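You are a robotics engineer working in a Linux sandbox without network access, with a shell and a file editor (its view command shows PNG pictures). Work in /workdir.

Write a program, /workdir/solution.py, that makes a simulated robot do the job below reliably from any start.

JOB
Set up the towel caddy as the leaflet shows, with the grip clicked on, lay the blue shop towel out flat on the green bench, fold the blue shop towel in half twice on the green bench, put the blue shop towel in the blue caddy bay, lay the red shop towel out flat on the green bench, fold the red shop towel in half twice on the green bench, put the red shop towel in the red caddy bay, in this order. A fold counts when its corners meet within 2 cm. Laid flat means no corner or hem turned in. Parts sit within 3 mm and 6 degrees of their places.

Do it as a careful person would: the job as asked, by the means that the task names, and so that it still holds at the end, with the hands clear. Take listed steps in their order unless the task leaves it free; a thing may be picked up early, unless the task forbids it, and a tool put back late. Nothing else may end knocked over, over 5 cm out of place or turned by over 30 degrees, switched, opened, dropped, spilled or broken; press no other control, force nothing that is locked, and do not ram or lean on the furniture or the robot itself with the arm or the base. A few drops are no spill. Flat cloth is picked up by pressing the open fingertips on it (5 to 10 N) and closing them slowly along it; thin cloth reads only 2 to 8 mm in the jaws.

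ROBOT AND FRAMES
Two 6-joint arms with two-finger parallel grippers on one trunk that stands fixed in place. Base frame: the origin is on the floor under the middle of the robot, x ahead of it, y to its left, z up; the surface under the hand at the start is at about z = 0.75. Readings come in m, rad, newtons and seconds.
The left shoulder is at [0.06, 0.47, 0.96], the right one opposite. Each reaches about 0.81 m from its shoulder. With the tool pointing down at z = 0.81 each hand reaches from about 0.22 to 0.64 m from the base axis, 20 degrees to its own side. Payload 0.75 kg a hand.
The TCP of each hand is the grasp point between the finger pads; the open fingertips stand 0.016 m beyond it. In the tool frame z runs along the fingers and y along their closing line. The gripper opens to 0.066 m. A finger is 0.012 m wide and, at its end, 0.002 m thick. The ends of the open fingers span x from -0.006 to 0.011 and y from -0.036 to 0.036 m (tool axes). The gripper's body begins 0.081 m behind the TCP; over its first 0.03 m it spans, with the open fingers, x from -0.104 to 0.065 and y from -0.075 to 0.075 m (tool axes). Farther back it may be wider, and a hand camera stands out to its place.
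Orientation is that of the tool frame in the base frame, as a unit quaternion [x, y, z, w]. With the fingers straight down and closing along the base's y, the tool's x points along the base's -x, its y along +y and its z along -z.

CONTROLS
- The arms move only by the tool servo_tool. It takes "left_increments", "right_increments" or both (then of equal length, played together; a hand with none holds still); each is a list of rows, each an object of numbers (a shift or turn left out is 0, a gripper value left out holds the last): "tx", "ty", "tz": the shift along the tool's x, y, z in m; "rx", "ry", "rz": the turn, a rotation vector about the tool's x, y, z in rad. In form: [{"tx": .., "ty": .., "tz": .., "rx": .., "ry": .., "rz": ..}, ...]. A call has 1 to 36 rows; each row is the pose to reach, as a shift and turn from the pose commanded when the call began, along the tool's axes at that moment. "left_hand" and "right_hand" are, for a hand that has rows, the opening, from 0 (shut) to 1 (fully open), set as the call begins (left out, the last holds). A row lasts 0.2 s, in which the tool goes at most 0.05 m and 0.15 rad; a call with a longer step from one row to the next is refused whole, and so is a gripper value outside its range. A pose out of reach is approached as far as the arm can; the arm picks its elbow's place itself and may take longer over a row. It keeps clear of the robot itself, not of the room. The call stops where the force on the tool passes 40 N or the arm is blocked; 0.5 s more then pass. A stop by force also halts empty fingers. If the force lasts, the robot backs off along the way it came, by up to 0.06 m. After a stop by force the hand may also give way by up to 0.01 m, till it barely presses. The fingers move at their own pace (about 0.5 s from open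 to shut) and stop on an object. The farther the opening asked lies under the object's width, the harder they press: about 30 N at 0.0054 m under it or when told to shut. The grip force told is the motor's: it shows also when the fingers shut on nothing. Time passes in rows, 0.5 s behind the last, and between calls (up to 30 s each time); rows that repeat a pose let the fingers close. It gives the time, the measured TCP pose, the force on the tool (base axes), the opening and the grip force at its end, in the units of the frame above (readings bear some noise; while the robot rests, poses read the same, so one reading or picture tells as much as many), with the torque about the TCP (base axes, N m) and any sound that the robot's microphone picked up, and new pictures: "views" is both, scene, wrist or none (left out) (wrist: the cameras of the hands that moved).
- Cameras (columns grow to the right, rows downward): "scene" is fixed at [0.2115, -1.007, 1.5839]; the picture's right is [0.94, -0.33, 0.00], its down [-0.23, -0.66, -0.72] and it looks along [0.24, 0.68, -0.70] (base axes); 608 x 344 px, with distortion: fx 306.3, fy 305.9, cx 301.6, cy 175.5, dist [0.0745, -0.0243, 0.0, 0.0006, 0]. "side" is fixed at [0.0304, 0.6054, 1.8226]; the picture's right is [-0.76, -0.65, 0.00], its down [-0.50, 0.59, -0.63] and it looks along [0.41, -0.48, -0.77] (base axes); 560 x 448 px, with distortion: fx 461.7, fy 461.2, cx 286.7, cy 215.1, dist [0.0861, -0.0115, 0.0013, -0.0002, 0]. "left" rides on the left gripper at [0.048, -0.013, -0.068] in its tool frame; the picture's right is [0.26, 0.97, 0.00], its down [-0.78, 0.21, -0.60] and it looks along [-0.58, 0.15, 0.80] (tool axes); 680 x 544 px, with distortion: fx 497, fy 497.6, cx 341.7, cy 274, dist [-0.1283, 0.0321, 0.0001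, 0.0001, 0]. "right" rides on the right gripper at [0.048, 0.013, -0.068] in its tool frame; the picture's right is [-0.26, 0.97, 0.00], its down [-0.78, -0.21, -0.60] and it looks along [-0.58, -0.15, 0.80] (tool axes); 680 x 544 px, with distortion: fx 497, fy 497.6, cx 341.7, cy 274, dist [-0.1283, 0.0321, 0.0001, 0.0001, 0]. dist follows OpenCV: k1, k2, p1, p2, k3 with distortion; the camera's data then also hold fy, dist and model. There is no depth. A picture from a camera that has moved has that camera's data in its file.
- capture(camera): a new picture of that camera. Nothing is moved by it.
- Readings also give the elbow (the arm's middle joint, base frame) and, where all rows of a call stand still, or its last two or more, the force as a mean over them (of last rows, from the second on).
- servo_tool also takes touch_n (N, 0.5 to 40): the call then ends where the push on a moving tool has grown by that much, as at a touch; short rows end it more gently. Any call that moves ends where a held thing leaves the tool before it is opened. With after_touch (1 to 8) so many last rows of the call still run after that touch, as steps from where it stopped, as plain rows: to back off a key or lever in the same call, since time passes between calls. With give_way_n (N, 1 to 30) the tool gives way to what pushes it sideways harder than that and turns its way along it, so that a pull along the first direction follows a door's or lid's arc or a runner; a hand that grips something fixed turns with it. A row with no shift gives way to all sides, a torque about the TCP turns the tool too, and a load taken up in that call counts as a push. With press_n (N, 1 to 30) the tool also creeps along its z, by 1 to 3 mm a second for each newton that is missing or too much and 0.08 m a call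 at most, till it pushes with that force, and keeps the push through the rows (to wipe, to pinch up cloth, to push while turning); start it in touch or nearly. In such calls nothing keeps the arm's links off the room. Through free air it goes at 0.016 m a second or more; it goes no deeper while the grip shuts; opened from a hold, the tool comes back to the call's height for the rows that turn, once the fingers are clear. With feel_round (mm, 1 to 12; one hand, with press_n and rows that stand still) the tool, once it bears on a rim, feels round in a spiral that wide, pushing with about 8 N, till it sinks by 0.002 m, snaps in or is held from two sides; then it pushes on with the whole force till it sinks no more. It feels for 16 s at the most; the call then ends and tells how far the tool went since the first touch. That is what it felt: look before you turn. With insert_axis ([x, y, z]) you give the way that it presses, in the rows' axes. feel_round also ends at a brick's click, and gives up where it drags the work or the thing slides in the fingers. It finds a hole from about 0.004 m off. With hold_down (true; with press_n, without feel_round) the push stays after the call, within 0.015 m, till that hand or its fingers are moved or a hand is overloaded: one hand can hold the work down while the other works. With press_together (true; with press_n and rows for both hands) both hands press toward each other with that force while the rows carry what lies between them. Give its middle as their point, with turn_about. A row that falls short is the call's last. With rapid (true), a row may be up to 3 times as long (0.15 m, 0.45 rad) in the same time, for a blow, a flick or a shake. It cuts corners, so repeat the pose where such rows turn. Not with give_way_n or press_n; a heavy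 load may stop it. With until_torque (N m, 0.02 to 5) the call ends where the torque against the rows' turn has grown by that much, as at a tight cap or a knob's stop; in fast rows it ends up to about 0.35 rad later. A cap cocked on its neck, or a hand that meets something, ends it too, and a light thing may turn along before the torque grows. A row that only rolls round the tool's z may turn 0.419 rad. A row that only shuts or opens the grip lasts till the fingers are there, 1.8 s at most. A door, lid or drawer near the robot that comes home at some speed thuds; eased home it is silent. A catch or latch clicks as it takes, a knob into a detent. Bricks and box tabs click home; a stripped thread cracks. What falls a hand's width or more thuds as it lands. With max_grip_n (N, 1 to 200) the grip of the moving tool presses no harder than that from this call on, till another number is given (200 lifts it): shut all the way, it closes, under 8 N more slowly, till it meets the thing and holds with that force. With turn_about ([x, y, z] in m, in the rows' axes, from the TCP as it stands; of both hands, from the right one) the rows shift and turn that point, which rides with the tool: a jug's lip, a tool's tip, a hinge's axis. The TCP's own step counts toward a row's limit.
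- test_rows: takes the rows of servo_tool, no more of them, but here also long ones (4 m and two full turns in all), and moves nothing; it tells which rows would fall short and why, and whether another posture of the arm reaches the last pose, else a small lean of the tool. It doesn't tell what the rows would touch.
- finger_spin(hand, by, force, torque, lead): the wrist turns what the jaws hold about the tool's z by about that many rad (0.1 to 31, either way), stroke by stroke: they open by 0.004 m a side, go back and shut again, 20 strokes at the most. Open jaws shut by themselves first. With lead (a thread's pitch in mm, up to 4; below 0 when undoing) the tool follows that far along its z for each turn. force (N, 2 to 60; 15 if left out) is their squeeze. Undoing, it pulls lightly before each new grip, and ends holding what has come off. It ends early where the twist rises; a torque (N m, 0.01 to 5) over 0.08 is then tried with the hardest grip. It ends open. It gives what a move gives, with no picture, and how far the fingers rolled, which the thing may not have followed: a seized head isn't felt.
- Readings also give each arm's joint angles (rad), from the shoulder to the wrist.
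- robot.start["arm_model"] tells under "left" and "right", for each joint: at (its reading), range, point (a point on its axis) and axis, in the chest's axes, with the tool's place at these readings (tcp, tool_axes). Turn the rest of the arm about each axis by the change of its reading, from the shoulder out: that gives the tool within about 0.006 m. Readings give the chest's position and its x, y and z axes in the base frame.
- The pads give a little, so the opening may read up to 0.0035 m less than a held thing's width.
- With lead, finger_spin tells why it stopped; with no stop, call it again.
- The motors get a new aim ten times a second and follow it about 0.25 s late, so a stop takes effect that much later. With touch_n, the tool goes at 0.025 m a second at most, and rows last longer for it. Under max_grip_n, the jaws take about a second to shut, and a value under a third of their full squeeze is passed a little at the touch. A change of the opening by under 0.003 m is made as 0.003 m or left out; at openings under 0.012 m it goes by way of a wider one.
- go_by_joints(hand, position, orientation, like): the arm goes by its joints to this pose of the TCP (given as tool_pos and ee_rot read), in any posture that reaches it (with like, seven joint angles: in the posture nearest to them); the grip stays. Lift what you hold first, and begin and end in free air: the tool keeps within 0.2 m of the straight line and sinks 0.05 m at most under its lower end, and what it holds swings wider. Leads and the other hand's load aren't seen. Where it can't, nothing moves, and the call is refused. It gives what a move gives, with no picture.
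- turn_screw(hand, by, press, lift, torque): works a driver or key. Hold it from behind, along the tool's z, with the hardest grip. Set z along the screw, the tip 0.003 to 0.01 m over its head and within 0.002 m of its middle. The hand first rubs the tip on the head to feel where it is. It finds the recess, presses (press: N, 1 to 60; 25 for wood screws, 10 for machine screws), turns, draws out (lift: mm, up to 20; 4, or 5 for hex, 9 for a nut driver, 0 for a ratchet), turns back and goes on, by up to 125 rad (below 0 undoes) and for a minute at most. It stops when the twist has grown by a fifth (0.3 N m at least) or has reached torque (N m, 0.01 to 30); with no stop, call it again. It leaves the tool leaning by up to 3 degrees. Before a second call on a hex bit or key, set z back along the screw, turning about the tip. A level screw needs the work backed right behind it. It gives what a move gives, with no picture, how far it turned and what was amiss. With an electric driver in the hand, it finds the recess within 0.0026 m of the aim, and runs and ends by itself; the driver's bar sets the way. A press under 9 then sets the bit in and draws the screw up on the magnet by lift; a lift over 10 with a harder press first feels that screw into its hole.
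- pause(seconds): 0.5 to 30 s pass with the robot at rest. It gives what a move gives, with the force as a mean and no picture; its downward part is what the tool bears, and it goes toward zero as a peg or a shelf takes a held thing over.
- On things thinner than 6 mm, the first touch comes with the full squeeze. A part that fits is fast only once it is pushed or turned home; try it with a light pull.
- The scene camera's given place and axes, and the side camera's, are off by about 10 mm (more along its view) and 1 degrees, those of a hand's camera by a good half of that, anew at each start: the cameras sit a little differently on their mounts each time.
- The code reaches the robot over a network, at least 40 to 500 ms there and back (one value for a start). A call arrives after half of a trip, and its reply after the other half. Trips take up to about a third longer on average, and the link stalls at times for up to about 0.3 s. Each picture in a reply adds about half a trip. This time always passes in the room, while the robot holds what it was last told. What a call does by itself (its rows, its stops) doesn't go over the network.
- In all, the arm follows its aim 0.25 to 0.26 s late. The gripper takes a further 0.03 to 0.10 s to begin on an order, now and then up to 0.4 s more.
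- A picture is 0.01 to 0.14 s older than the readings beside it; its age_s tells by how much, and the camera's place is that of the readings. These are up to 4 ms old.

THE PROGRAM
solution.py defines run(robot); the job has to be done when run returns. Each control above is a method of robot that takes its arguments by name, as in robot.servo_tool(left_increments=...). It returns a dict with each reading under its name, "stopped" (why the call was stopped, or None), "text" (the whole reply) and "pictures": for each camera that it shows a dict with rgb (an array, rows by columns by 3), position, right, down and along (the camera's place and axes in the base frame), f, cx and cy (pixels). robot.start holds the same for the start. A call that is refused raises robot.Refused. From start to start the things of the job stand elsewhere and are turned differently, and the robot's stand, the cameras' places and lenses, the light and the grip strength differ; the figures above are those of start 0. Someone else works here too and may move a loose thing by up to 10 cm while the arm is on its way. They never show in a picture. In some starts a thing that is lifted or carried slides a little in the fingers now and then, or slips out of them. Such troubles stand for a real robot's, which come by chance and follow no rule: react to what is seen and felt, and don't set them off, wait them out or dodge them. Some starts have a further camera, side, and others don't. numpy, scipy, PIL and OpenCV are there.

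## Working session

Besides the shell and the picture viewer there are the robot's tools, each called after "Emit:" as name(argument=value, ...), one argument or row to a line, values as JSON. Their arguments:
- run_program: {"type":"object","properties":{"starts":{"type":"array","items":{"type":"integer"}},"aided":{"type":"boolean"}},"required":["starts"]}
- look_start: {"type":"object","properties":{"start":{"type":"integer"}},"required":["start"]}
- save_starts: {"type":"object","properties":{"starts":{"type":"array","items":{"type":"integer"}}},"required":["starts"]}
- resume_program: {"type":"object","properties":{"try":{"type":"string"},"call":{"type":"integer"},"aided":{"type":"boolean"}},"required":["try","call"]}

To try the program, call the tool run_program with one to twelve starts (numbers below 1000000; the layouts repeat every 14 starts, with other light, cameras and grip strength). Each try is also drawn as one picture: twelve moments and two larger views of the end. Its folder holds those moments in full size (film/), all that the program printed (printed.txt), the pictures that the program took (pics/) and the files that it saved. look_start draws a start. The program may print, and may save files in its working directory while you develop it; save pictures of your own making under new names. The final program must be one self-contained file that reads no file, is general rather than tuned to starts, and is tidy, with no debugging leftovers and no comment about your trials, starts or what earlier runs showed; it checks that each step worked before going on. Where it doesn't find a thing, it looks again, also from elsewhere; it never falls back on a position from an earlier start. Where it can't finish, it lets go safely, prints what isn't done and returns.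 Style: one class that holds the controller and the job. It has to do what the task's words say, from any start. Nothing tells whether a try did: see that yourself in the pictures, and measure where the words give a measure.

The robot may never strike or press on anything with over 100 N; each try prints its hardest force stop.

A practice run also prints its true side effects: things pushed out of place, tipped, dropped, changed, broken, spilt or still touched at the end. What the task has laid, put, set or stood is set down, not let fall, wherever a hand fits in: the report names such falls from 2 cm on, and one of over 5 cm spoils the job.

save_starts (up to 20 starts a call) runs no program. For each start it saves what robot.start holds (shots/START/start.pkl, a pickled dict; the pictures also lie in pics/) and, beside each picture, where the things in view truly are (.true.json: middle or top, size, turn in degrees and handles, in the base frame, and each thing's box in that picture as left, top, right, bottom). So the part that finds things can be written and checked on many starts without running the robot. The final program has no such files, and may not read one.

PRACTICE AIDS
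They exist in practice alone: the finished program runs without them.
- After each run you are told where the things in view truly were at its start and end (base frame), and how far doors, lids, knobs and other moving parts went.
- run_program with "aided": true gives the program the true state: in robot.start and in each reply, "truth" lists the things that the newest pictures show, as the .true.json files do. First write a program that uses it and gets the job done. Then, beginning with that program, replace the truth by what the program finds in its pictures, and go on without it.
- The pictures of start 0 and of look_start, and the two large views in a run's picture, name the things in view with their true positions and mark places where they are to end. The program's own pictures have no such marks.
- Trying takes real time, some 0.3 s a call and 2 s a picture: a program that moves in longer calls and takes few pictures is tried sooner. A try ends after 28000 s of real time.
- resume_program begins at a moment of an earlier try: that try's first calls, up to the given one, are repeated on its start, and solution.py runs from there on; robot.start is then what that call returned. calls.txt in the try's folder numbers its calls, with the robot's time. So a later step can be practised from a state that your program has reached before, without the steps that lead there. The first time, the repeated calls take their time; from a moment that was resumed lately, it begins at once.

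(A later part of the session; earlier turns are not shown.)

```bash
cd /workdir && cat dry2.py; cat build.py; cat ed.py; sed -n 1,150p src/p5_caddy.py
```

```text
"""kinematic dry run of the cloth code with a drawn towel"""
import sys,os,pickle,json,shutil; sys.path.insert(0,'/workdir')
src=open('/workdir/dry.py').read().split("shutil.rmtree")[0]; ARGS=sys.argv[1:]; sys.argv=sys.argv[:1]; exec(src)
from devrun import *
for a in ARGS: exec(a)
class Dry2(Dry):
    def capture(s,camera):
        o=super().capture(camera); p=o['pictures'][camera]; o['truth']=None
        v=SimpleNamespace(lens=np.array([[p['f'],0,p['cx']],[0,p['fy'],p['cy']],[0,0,1]]),dist=np.array(p['dist']))
        im=np.zeros((544,680,3),np.uint8); im[:]=(105,120,93)
        P=np.concatenate([np.linspace(a,b,20) for a,b in zip(s.poly,np.roll(s.poly,-1,0))])
        cv2.fillPoly(im,[np.clip(project(v,TowelJob.read_camera(p),P)*16,-50000,50000).astype(np.int32)],(55,90,128),cv2.LINE_AA,4); p['rgb']=im; return o
def sq(x0,x1,y0,y1): return np.array([[x1,y0,.751],[x1,y1,.751],[x0,y1,.751],[x0,y0,.751]])
class D(Dev):
    def truth(s,tag):
        if tag=='hanging':
            w=np.ptp(R.poly[:,1])/2; s.pending=sq(.37,.50,-.015-w,-.015+w) if w<.1 else sq(.27,.40,-.015-w,-.015+w)
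        if tag=='in bay': R.poly=(sq(-.17,-.03,-.07,.07)-[0,0,.75])@s.caddy[1].T+s.caddy[0]
    def slide_towel(s,T,p,g,a):
        s.pending=(R.poly-p)@turn(a*UP).T+g; return super().slide_towel(T,p,g,a)
    def find_towel(s,*a):
        R.poly=s.__dict__.pop('pending',R.poly); return super().find_towel(*a)
    def lay_out(s,h,w):
        super().lay_out(h,w); R.poly=sq(.29,.56,-.152,.122) if len(h)==2 else np.array([[.54,0,.751],[.3,.08,.751],[.2,-.02,.751],[.3,-.08,.751]])
    def mark(s,x): pass
    def survey(s,P): return [s.view_caddy(*p) or print('NO VIEW',p) for p in P]
    def track_caddy(s,v): return True
shutil.rmtree('/tmp/dry',ignore_errors=True); os.makedirs('/tmp/dry'); os.chdir('/tmp/dry')
for poly in ([[.38,.222],[.33,.25],[.31,.33],[.265,.32],[.27,.19],[.245,.17],[.245,.111],[.3,.111],[.35,.16]],):
    R=Dry2(); R.poly=np.c_[poly,np.full(len(poly),.751)]; s=D(Counting(R))
    for a in s.arms.values(): a.gains=np.ones(3,np.float32)
    try:
        s.caddy=(at((.417,-.388),0),turn([0,0,.07])); s.put_away('blue')
    except Exception: s.log(traceback.format_exc())
print(''.join(l[:200].rstrip()+'\n' for l in open('log.txt') if 'MISS' not in l and 'unmoved' not in l and '~^' not in l))
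import glob,sys
src=''.join(open(f).read() for f in sorted(glob.glob('/workdir/src/p*.py')))
open('/workdir/job.py','w').write(src)
if len(sys.argv)>1: open('/workdir/solution.py','w').write(src)
def sub(f,old,new):
    f='/workdir/src/'+f+'.py'; s=open(f).read(); assert s.count(old)==1,(s.count(old),old); open(f,'w').write(s.replace(old,new))
def method(f,name,new):
    import re
    f='/workdir/src/'+f+'.py'; s=open(f).read()
    m=re.search(r'(    @staticmethod\n)?    def '+name+r'\(.*?(?=\n    def |\n    @static|\n    # ---|\n\ndef |\Z)',s,re.S); assert m,name
    open(f,'w').write(s[:m.start()]+new.strip('\n')+'\n'+s[m.end():] if new else s[:m.start()]+s[m.end()+1:])
    # ----------------------------------------------------------------------- caddy

    def view_caddy(self, u, v, distance, yaw, pitch):
        """The right hand's view of a place in the caddy's frame, or None where it has no way there."""
        mount = self.arms["right"].mount
        rotation = hand_down(np.radians(yaw), np.radians(pitch)) @ mount[1]
        pose = compose(self.caddy, compose(((u, v, 0.03) - distance * rotation[:, 2], rotation), invert(mount)))
        return self.look("right") if self.clear_of_room(pose) and self.try_jump("right", pose) else None

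    def place_caddy(self, pose):
        self.caddy = (at(pose[0], 0), turn([0, 0, bearing(pose[1][:, 0])]))

    def track_caddy(self, view, reaches=(16, 8, 4, 3)):
        """Brings the caddy's place up to date from a view. Tells whether enough of it showed."""
        fit = self.fit_model(view, self.caddy, self.caddy_edges, reaches, [0.003, 0.003, 1e-5, 1e-4, 1e-4, 0.01])
        if not fit or fit.support < max(40, 0.6 * fit.traced):
            return False
        self.place_caddy(fit.pose)
        return True

    def survey(self, places):
        """Views of places in and round the caddy, with the caddy's own place checked first."""
        for _ in range(3):
            views = list(filter(None, (self.view_caddy(*place) for place in places)))
            sights = [sight for view in views for sight in [self.sight_caddy(view, self.caddy, 0)] if sight]
            sight = max(sights, key=lambda sight: sight.support, default=None)
            if sight and sight.support > 90 and self.track_caddy(sight.view):
                return views
            self.place_caddy(self.find_caddy().pose)
        raise JobError("the caddy is not to be seen")

    def sight_part(self, part, view, guess, spread, reaches=(24, 12, 6, 4, 3), any_colour=False):
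        """The fit of a part near a guessed pose, with the share of its silhouette that was found."""
        fit = self.fit_model(view, guess, lambda eye: self.part_edges(part, eye, any_colour), reaches, spread)
        if fit:
            points = np.concatenate([line.points for line in self.part_edges(part, fit.camera[0])])
            in_sight = sample(view.masks["seen"], project(view, fit.camera, points)[None]).sum()
            fit.share = fit.support / max(in_sight, 0.5 * len(points))
        return fit

    def resight_part(self, part, view, guess, spread, wide):
        """The fit of a part that is most likely still at the guess; it is sought widely only if that fits better."""
        near = self.sight_part(part, view, guess, np.divide(spread, 5), (7, 4, 3))
        far = self.sight_part(part, view, guess, spread, (wide, wide // 2, 8, 4, 3))
        return far if far and far.share > max(0.55, near.share + 0.25 if near else 0) else near

    @staticmethod
    def colour_on(part, view, pose):
        """How much of the part's top has the part's colour, if it is at this pose; None if that is out of sight."""
        (half, _), (_, height) = part.outline[-2:]
        top = [(u * part.thick, v * half, height - 0.005) for u in (-0.25, 0, 0.25) for v in np.linspace(-0.75, 0.75, 9)]
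        pixels = project(view, compose(invert(pose), view.camera), top)[None]
        seen = sample(view.masks["seen"], pixels)
        return (seen * sample(view.masks[part.colour], pixels)).sum() / seen.sum() if seen.mean() > 0.4 else None

    def search_part(self, part, views):
        """Rough poses at which the views show the part standing."""
        step, height, length = 0.002, part.outline[1][1], 2 * part.outline[0][0]
        points = grid((0.16, -0.66), (0.72, 0.1), step, FLOOR + height)
        votes = []
        for view in views:
            pixels = pixels_of(view, points)
            vote = sample(view.masks["seen"], pixels) * (2 * sample(view.masks[part.colour], pixels) - 1)
            if part.colour in LABELS:
                drop = (view.camera[0][2] - BENCH_Z - FLOOR) / (view.camera[0][2] - points[0, 0, 2])
                behind = (view.camera[0] + drop * (points - view.camera[0]) - self.caddy[0]) @ self.caddy[1]
                vote[(np.abs(behind[..., 0] - LABELS[part.colour]) < 0.028) & (np.abs(behind[..., 1]) < 0.058)
                     & (vote > 0)] = 0.3
            votes.append(vote)
        least = np.min(votes, 0)
        shape = np.where(least < -0.5, -1, np.max(votes, 0)).astype(np.float32)
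        x, y = np.mgrid[-55:56, -55:56] * step
        yaws, scores = bearing(self.caddy[1][:, 0]) + np.arange(-15, 15) * np.pi / 30, []
        for yaw in yaws:
            beyond = np.maximum(np.abs(x * np.cos(yaw) + y * np.sin(yaw)) - part.thick / 2,
                                np.abs(y * np.cos(yaw) - x * np.sin(yaw)) - length / 2)
            core, ring = beyond < 0, (beyond > 0.002) & (beyond < 0.01)
            scores.append(cv2.filter2D(shape, -1, core / core.sum() - 0.7 * ring / ring.sum()))
        score, best, poses = np.max(scores, 0), np.argmax(scores, 0), []
        for _ in range(3):
            k = np.unravel_index(score.argmax(), score.shape)
            inside = (np.abs((points[k] - self.caddy[0]) @ self.caddy[1])[:2] < [CADDY_U, CADDY_V]).all()
            poses.append((at(points[k], FLOOR * inside), turn([0, 0, yaws[best[k]]])))
            score[np.linalg.norm(points - points[k], axis=2) < 0.02] = -1
        return poses

    def find_part(self, part):
        """The pose at which the part stands."""
        for places in SURVEYS:
            views = self.survey(places)
            guesses = self.search_part(part, views)
            if part is DIVIDER:
                guesses.append(compose(self.caddy, placed(*SPARE_SLOT)))
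            fits = [self.sight_part(part, view, guess, STANDING) for guess in guesses for view in views]
            self.log(part.name, "find", [fit and round(float(fit.share), 2) for fit in fits])
            fits = [fit for fit in fits if fit and all(
                colour is None or colour > 0.6 for colour in (self.colour_on(part, view, fit.pose) for view in views))]
            best = max(fits, key=lambda fit: fit.share, default=None)
            self.log(part.name, "best", best and self.rel(best.pose))
            if best and best.share > 0.4:
                return best.pose
        raise JobError(f"the {part.name} is not to be seen")

    @staticmethod
    def grasp_of(part):
        """The tool's pose on the part, in the part's frame."""
        return fingertips_at((0, 0, part.hold), hand_down(0.0 if part.by_ends else np.pi / 2, part.pitch))

    @staticmethod
    def play_of(part):
        """The freedoms in which a held part may lie off its place between the fingers."""
        return np.array([1, 0, 1, 0, 1, 0] if part.by_ends else [0, 1, 1, 1, 0, 0])

    def holds(self, part):
        size = 2 * part.outline[0][0] if part.by_ends else part.thick
        return abs(self.width("right") - size + 0.001) < 0.003

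    def pick_part(self, part, pose, fixed):
        """Takes the part and lifts it clear of the caddy's rim. Tells whether it is held.

        fixed says that the part sits in the caddy's slots or on its wall, and so goes with the caddy.
        """
        grasp, inside = self.grasp_of(part), compose(invert(self.caddy), pose)
        self.jump("right", raised(compose(pose, grasp), 0.12))
        self.move({"right": raised(compose(pose, grasp), 0.06)}, grip={"right": 1.0})
        view = self.look("right")
        if fixed:
            if not self.track_caddy(view) and part is DIVIDER:
                return False
            pose = compose(self.caddy, inside)
        else:
            fit = self.resight_part(part, view, pose, STANDING, 24)
            self.log("hover", fit and (fit.share, fit.support, self.rel(fit.pose)))
            if fit and fit.share > 0.6:
                pose = fit.pose
            elif not fit or fit.share < 0.2 or (self.colour_on(part, view, pose) or 0) < 0.8:
                return False
        goal = compose(pose, grasp)
        self.move({"right": raised(goal, 0.035)}, grip={"right": 1.0 if part.by_ends else (part.thick + 0.016) / JAW})
        self.move({"right": goal}, speed=0.08, rest=1)
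        self.hold(["right"], grip={"right": 0.0}, max_grip_n=200)
        self.log("shut", self.width("right"), self.rel(compose(self.pose("right"), invert(grasp))))
        shift = gap(placed(), compose(grasp, compose(invert(self.pose("right")), pose)))
        self.held = compose(invert(grasp), nudge(placed(), shift * self.play_of(part)))
        if self.holds(part):
            self.move({"right": raised(goal, RIM + 0.005)}, speed=0.08)
        return self.holds(part)

    def part_at(self, part, u=0.0, v=0.0, z=0.0, lean=0.0):
        """The tool's pose that has the held part this far off its seat."""
```

```bash
cd /workdir && python3 an9.py 074 | sed -E 's/(blue|red)[a-zA-Z0-9_,.()-]*/\1/' | cut -c1-190; grep -h REDO runs/074_*/log.txt; cat > t51.py <<'E'
# per fold 2: seen quad measures against the true gap
import sys,glob,re,numpy as np
for R in sys.argv[1:]:
  for d in sorted(glob.glob(f'runs/{R}*')):
    L=open(d+'/log.txt').read().split('\n')
    for i,l in enumerate(L):
        if 'TRUE plumb' in l and [x for x in L[:i] if 'STATE' in x][-1].endswith(' 1'):
            S=[x for x in L[i:] if 'SEEN' in x]
            if not S: continue
            m=re.search(r'area ([\d.]+) sides (\[.*?\]) curl (\[.*?\]) bend (\[.*?\]).*maxd\', (\d+)',S[0])
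            if m:
                a,s,c,b,g=map(eval,m.groups()); print(g,d[5:],a,s,c,b,'sum',max(s)+max(c)+max(b))
E
python3 t51.py 068 069 072 074 075 | sort -n | sed 's/, /,/g' | awk '{print $1,$3,$4,$5,$6,$8}' | column -c 200
```

```text
173   ! [966 1600s] TOWEL FAILED red the red towel is not folded and stowed
173 blue[0.0,-0.003,0.003],stow2,redo0,force_redoFalse,steps16,passes3 st N001122 f1 2 4 plumb [30,27,28,31] F2 [9,9,10][-2,-20,-18]z[5,7,4,8] =22 BAY [-8,-28,-15][19,-19,14]z[11,9,10,15] =4
173 red[0.0],stow3,redo1,force_redoTrue,steps28,passes3 st N0011NNN0NN f1 2 11 plumb [16,2,25,31] F2 [15,-6,-10][-13,17,26]z[3,1,1,10] =47
174   ! [441 644s] TOWEL FAILED blue the blue towel is not folded and stowed
174 blue[0.0],stow3,redo0,force_redoFalse,steps16,passes3 st N001122 f1 5 7 plumb [14,4,33,32] F2 [16,-12,-18][-10,22,31]z[3,1,1,8] =54 BAY [5,-28,-62][-2,15,32]z[10,11,7,16] =75
175 blue[0.0,-0.003,0.003],stow3,redo0,force_redoFalse,steps16,passes3 st N001122 f1 8 7 plumb [17,1,29,32] F2 [21,-5,-7][-12,6,10]z[1,1,3,11] =37 BAY [15,-13,-13][-1,8,8]z[7,7,10,17] =31
175 red[0.0],stow2,redo0,force_redoFalse,steps16,passes3 st N001122 f1 20 11 plumb [20,1,28,33] F2 [18,-8,-14][-6,0,4]z[1,1,5,17] =37 BAY [14,18,-10][32,38,56]z[7,7,20,22] =59
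176 blue[0.0],stow2,redo0,force_redoFalse,steps16,passes3 st N001122 f1 2 6 plumb [15,13,17,32] F2 [3,3,-10][2,14,33]z[1,3,1,6] =35 BAY [10,10,6][0,8,24]z[7,8,9,16] =26
176 red[0.0,-0.003,0.003],stow2,redo1,force_redoTrue,steps28,passes3 st N0011NNN00111222 f1 7 2 plumb [8,40,41,48] F2 [-36,-29,-27][38,31,30]z[1,5,3,8] =52 BAY [-25,-18,-22][30,43,47]z[14,10
177   ! [991 1497s] TOWEL FAILED red the red towel is not folded and stowed
177 blue[0.0,-0.003,0.003],stow2,redo0,force_redoFalse,steps16,passes3 st N001122 f1 4 6 plumb [25,22,46,45] F2 [11,-19,-11][-1,-25,10]z[1,3,6,4] =39 BAY [25,26,29][-6,-21,-4]z[9,7,12,10] =3
177 red[0.0],stow3,redo1,force_redoTrue,steps28,passes3 st N0011NNNNN f1 5 12 plumb [17,1,16,36] F2 [33,9,-13][-41,-16,15]z[5,1,1,10] =73
178 blue[0.0],stow3,redo0,force_redoFalse,steps16,passes3 st NN001122 f1 5 2 plumb [15,4,26,33] F2 [16,-11,-13][-9,6,10]z[4,1,6,9] =36 BAY [2,-24,-41][5,15,27]z[10,10,13,16] =49
178 red[0.0,-0.003,0.003],stow3,redo0,force_redoFalse,steps16,passes3 st N001122 f1 18 10 plumb [28,24,28,45] F2 [10,5,-6][-1,-12,-7]z[1,1,4,17] =23 BAY [1,-13,-27][33,24,36]z[7,7,9,20] =47
179   ! [453 707s] TOWEL FAILED blue the blue towel is not folded and stowed
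179 blue[0.0,-0.003,0.003],stow3,redo0,force_redoFalse,steps16,passes3 st N001122 f1 4 5 plumb [20,4,30,38] F2 [20,-4,-8][-9,15,25]z[1,1,1,6] =44 BAY [14,-15,-40][3,21,35]z[7,7,7,10] =63
180   ! [922 1461s] TOWEL FAILED red the red towel is not folded and stowed
180 blue[0.0],stow2,redo0,force_redoFalse,steps16,passes3 st N001122 f1 6 8 plumb [20,28,19,33] F2 [-15,1,-14][8,-13,16]z[1,3,2,8] =33 BAY [-12,13,-9][2,-5,27]z[7,8,17,13] =39
180 red[0.0,-0.003,0.003],stow2,redo1,force_redoTrue,steps28,passes3 st N0011NNNNN f1 5 8 plumb [22,8,23,31] F2 [16,5,-5][-6,1,17]z[1,1,2,10] =32
181   ! [446 713s] TOWEL FAILED blue the blue towel is not folded and stowed
181 blue[0.0,-0.003,0.003],stow2,redo0,force_redoFalse,steps16,passes3 st N001122 f1 11 6 plumb [17,3,27,43] F2 [15,-8,-23][-13,13,26]z[3,1,1,6] =55 BAY [33,4,-32][-54,-33,24]z[22,51,63,14] 
182 blue[0.0],stow3,redo0,force_redoFalse,steps16,passes3 st N001122 f1 5 5 plumb [14,12,12,32] F2 [5,6,-13][3,6,21]z[1,3,4,9] =26 BAY [12,33,15][4,3,16]z[7,8,7,14] =33
182 red[0.0,-0.003,0.003],stow3,redo0,force_redoFalse,steps16,passes3 st N001122 f1 7 10 plumb [14,1,26,30] F2 [23,-5,-8][-8,1,3]z[1,1,4,14] =35 BAY [18,-10,-16][-1,-3,-5]z[8,7,10,22] =37
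183   ! [752 1293s] TOWEL FAILED red the red towel is not folded and stowed
183 blue[0.0,-0.003,0.003],stow3,redo0,force_redoFalse,steps16,passes3 st N001122 f1 10 5 plumb [18,8,30,36] F2 [14,-10,-23][-7,22,30]z[1,1,1,5] =52 BAY [-5,-40,-56][12,27,28]z[7,7,7,10] =63
183 red[0.0],stow2,redo0,force_redoFalse,steps16,passes3 st N001122 f1 8 8 plumb [26,16,30,35] F2 [38,22,21][25,20,17]z[1,1,4,16] =45 BAY [39,27,-15][24,10,20]z[7,19,11,21] =54
184   ! [947 1409s] TOWEL FAILED red the red towel is not folded and stowed
184 blue[0.0],stow2,redo0,force_redoFalse,steps16,passes3 st N001122 f1 6 6 plumb [22,14,13,28] F2 [14,13,-1][-5,-11,-6]z[3,3,5,11] =17 BAY [73,74,60][47,38,50]z[7,7,8,13] =87
184 red[0.0,-0.003,0.003],stow2,redo1,force_redoTrue,steps28,passes3 st N0011NNNNN f1 7 5 plumb [16,1,28,43] F2 [16,-7,-15][-10,11,22]z[3,1,1,6] =45
[695 1134s] REDO None False
[694 986s] REDO None False
[769 1154s] REDO None False
[678 1072s] REDO 2 False
[695 1028s] REDO None Falsebash: column: command not found
```

```bash
cd /workdir && cat > t52.py <<'E'
import sys,glob,re,numpy as np
f=lambda a:str(np.round(a).astype(int).tolist()).replace(' ','')
def arr(l,tag): return np.array(eval('[['+l.split(tag)[1].split('[[',1)[1].lstrip('[').split(']]')[0]+']]'),float)
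Z={'blue':[],'red':[]}
for R in sys.argv[1:]:
  out=[]
  for d in sorted(glob.glob(f'runs/{R}*')):
    L=open(d+'/log.txt').read().split('\n')
    for i,l in enumerate(L):
        if 'TRUE plumb' in l and [x for x in L[:i] if 'STATE' in x][-1].endswith(' 1'):
            sl=[x for x in L[:i] if 'SEEN' in x][-1]; c=sl.split('SEEN ')[1].split()[0]
            A=arr(sl,'TRUE'); P=arr(l,'plumb')
            o=np.argsort(-A[:,0]); BO,LI=sorted(o[:2],key=lambda k:-A[k,2]); TO,UI=sorted(o[2:],key=lambda k:-A[k,2]); K=[BO,LI,UI,TO]
            Z[c].append(np.r_[A[K,2],K])
            sp=[x for x in L[:i] if '] spans' in x]
            e=''
            if sp:
                x=eval(sp[-1].split('spans')[1].split(' ',4)[4])[0]; e='%+.1f'%(x-A[:,0].mean())
            out.append(f(P[K,2])+e)
  print(R,' '.join(out))
for c in Z:
    z=np.array(Z[c]); print(c,'strip z BO LI UI TO',np.median(z[:,:4],0),np.percentile(z[:,:4],80,0),'corner ids',np.median(z[:,4:],0))
E
python3 t52.py 068 069 072 074 075; python3 t51.py 068 069 072 074 075 | sort -n | sed 's/, /,/g' | awk '{printf "%s:%s ", $1,$8}'
```

```text
068 [30,15,29,31]+0.9 [29,27,28,34]+1.4 [32,27,23,42]+0.9 [25,29,30,33]-0.1 [37,31,32,36]+6.4 [33,14,38,37]-1.9 [28,13,13,32]+3.4 [32,28,31,38]+1.1 [33,25,26,39]-2.2 [20,12,30,35]+4.7 [28,15,30,30]+2.8 [31,27,34,36]-4.2
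069 [37,30,28,32]+2.9 [28,14,30,30]-1.4 [31,30,13,31]+0.5 [32,32,29,30]-0.2 [32,31,32,32]-0.6 [31,31,31,32]-0.9 [30,27,30,33]+5.9 [32,17,30,32]-1.9 [35,31,29,32]+1.5 [30,29,32,49]-1.1 [38,38,30,30]-3.6 [31,27,32,34]+4.1
072 [11,1,15,34]-6.0 [34,21,31,31]+4.1 [32,30,29,33]+3.2 [28,14,28,33]-0.9 [31,29,31,50]+3.2 [33,31,28,29]+0.3 [29,25,27,30]+0.6 [28,26,26,31]+0.4 [61,50,46,61]-0.7 [31,29,30,37]-1.8 [19,1,26,36]-1.1 [33,37,29,42]+5.3 [32,27,29,31]-1.2 [37,29,29,34]-2.1 [15,11,11,26]+2.5 [34,28,26,35]+2.3 [38,1,1,42]+0.6
074 [30,27,28,31]-4.2 [16,2,25,31]-6.1 [14,4,33,32]+1.2 [17,1,29,32]+1.9 [20,1,28,33]+1.2 [15,13,17,32]-6.2 [19,1,1,33]-6.1 [8,40,41,48]-4.3 [25,22,46,45]-1.9 [17,1,16,36]-3.4 [15,4,26,33]-2.0 [28,24,28,45]-2.7 [20,4,30,38]-2.1 [20,28,19,33]-1.8 [22,8,23,31]-1.3 [17,3,27,43]-1.1 [14,12,12,32]-3.0 [14,1,26,30]-3.5 [18,8,30,36]+2.8 [26,16,30,35]+1.6 [22,14,13,28]-3.3 [16,1,28,43]-4.6
075 [48,32,29,45]+5.9 [50,46,46,46]-0.1 [44,43,32,48]-4.4 [33,19,43,39]+5.4 [33,17,28,62]+3.4 [32,15,33,34]-4.7 [29,16,30,29]+2.6 [71,28,26,42]-0.4 [28,12,30,48]-1.6 [43,25,26,30]+3.7 [67,51,64,81]-3.1 [31,28,29,40]-0.7
blue strip z BO LI UI TO [3. 1. 1. 6.] [9. 1. 1. 7.] corner ids [3. 0. 1. 2.]
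red strip z BO LI UI TO [ 6.5  1.   1.  10. ] [12.  1.  1. 12.] corner ids [3. 0. 1. 2.]
10:146 11:147 11:146 11:150 12:145 12:149 13:148 13:150 14:150 14:152 15:161 15:161 17:151 17:155 17:154 18:160 18:150 18:163 19:154 19:167 19:161 19:151 20:147 20:152 20:157 21:153 22:163 22:169 22:184 22:166 23:158 23:162 23:163 23:151 24:170 24:161 24:154 24:164 25:170 26:150 26:182 26:172 28:178 28:184 30:187 31:159 32:187 33:195 33:182 34:193 34:180 35:176 35:200 35:180 36:201 36:188 37:190 37:175 39:169 44:208 45:164 45:198 45:186 47:203 52:188 52:201 54:194 55:201 57:188 60:216 66:177 67:231 73:218 81:244 122:277 
```

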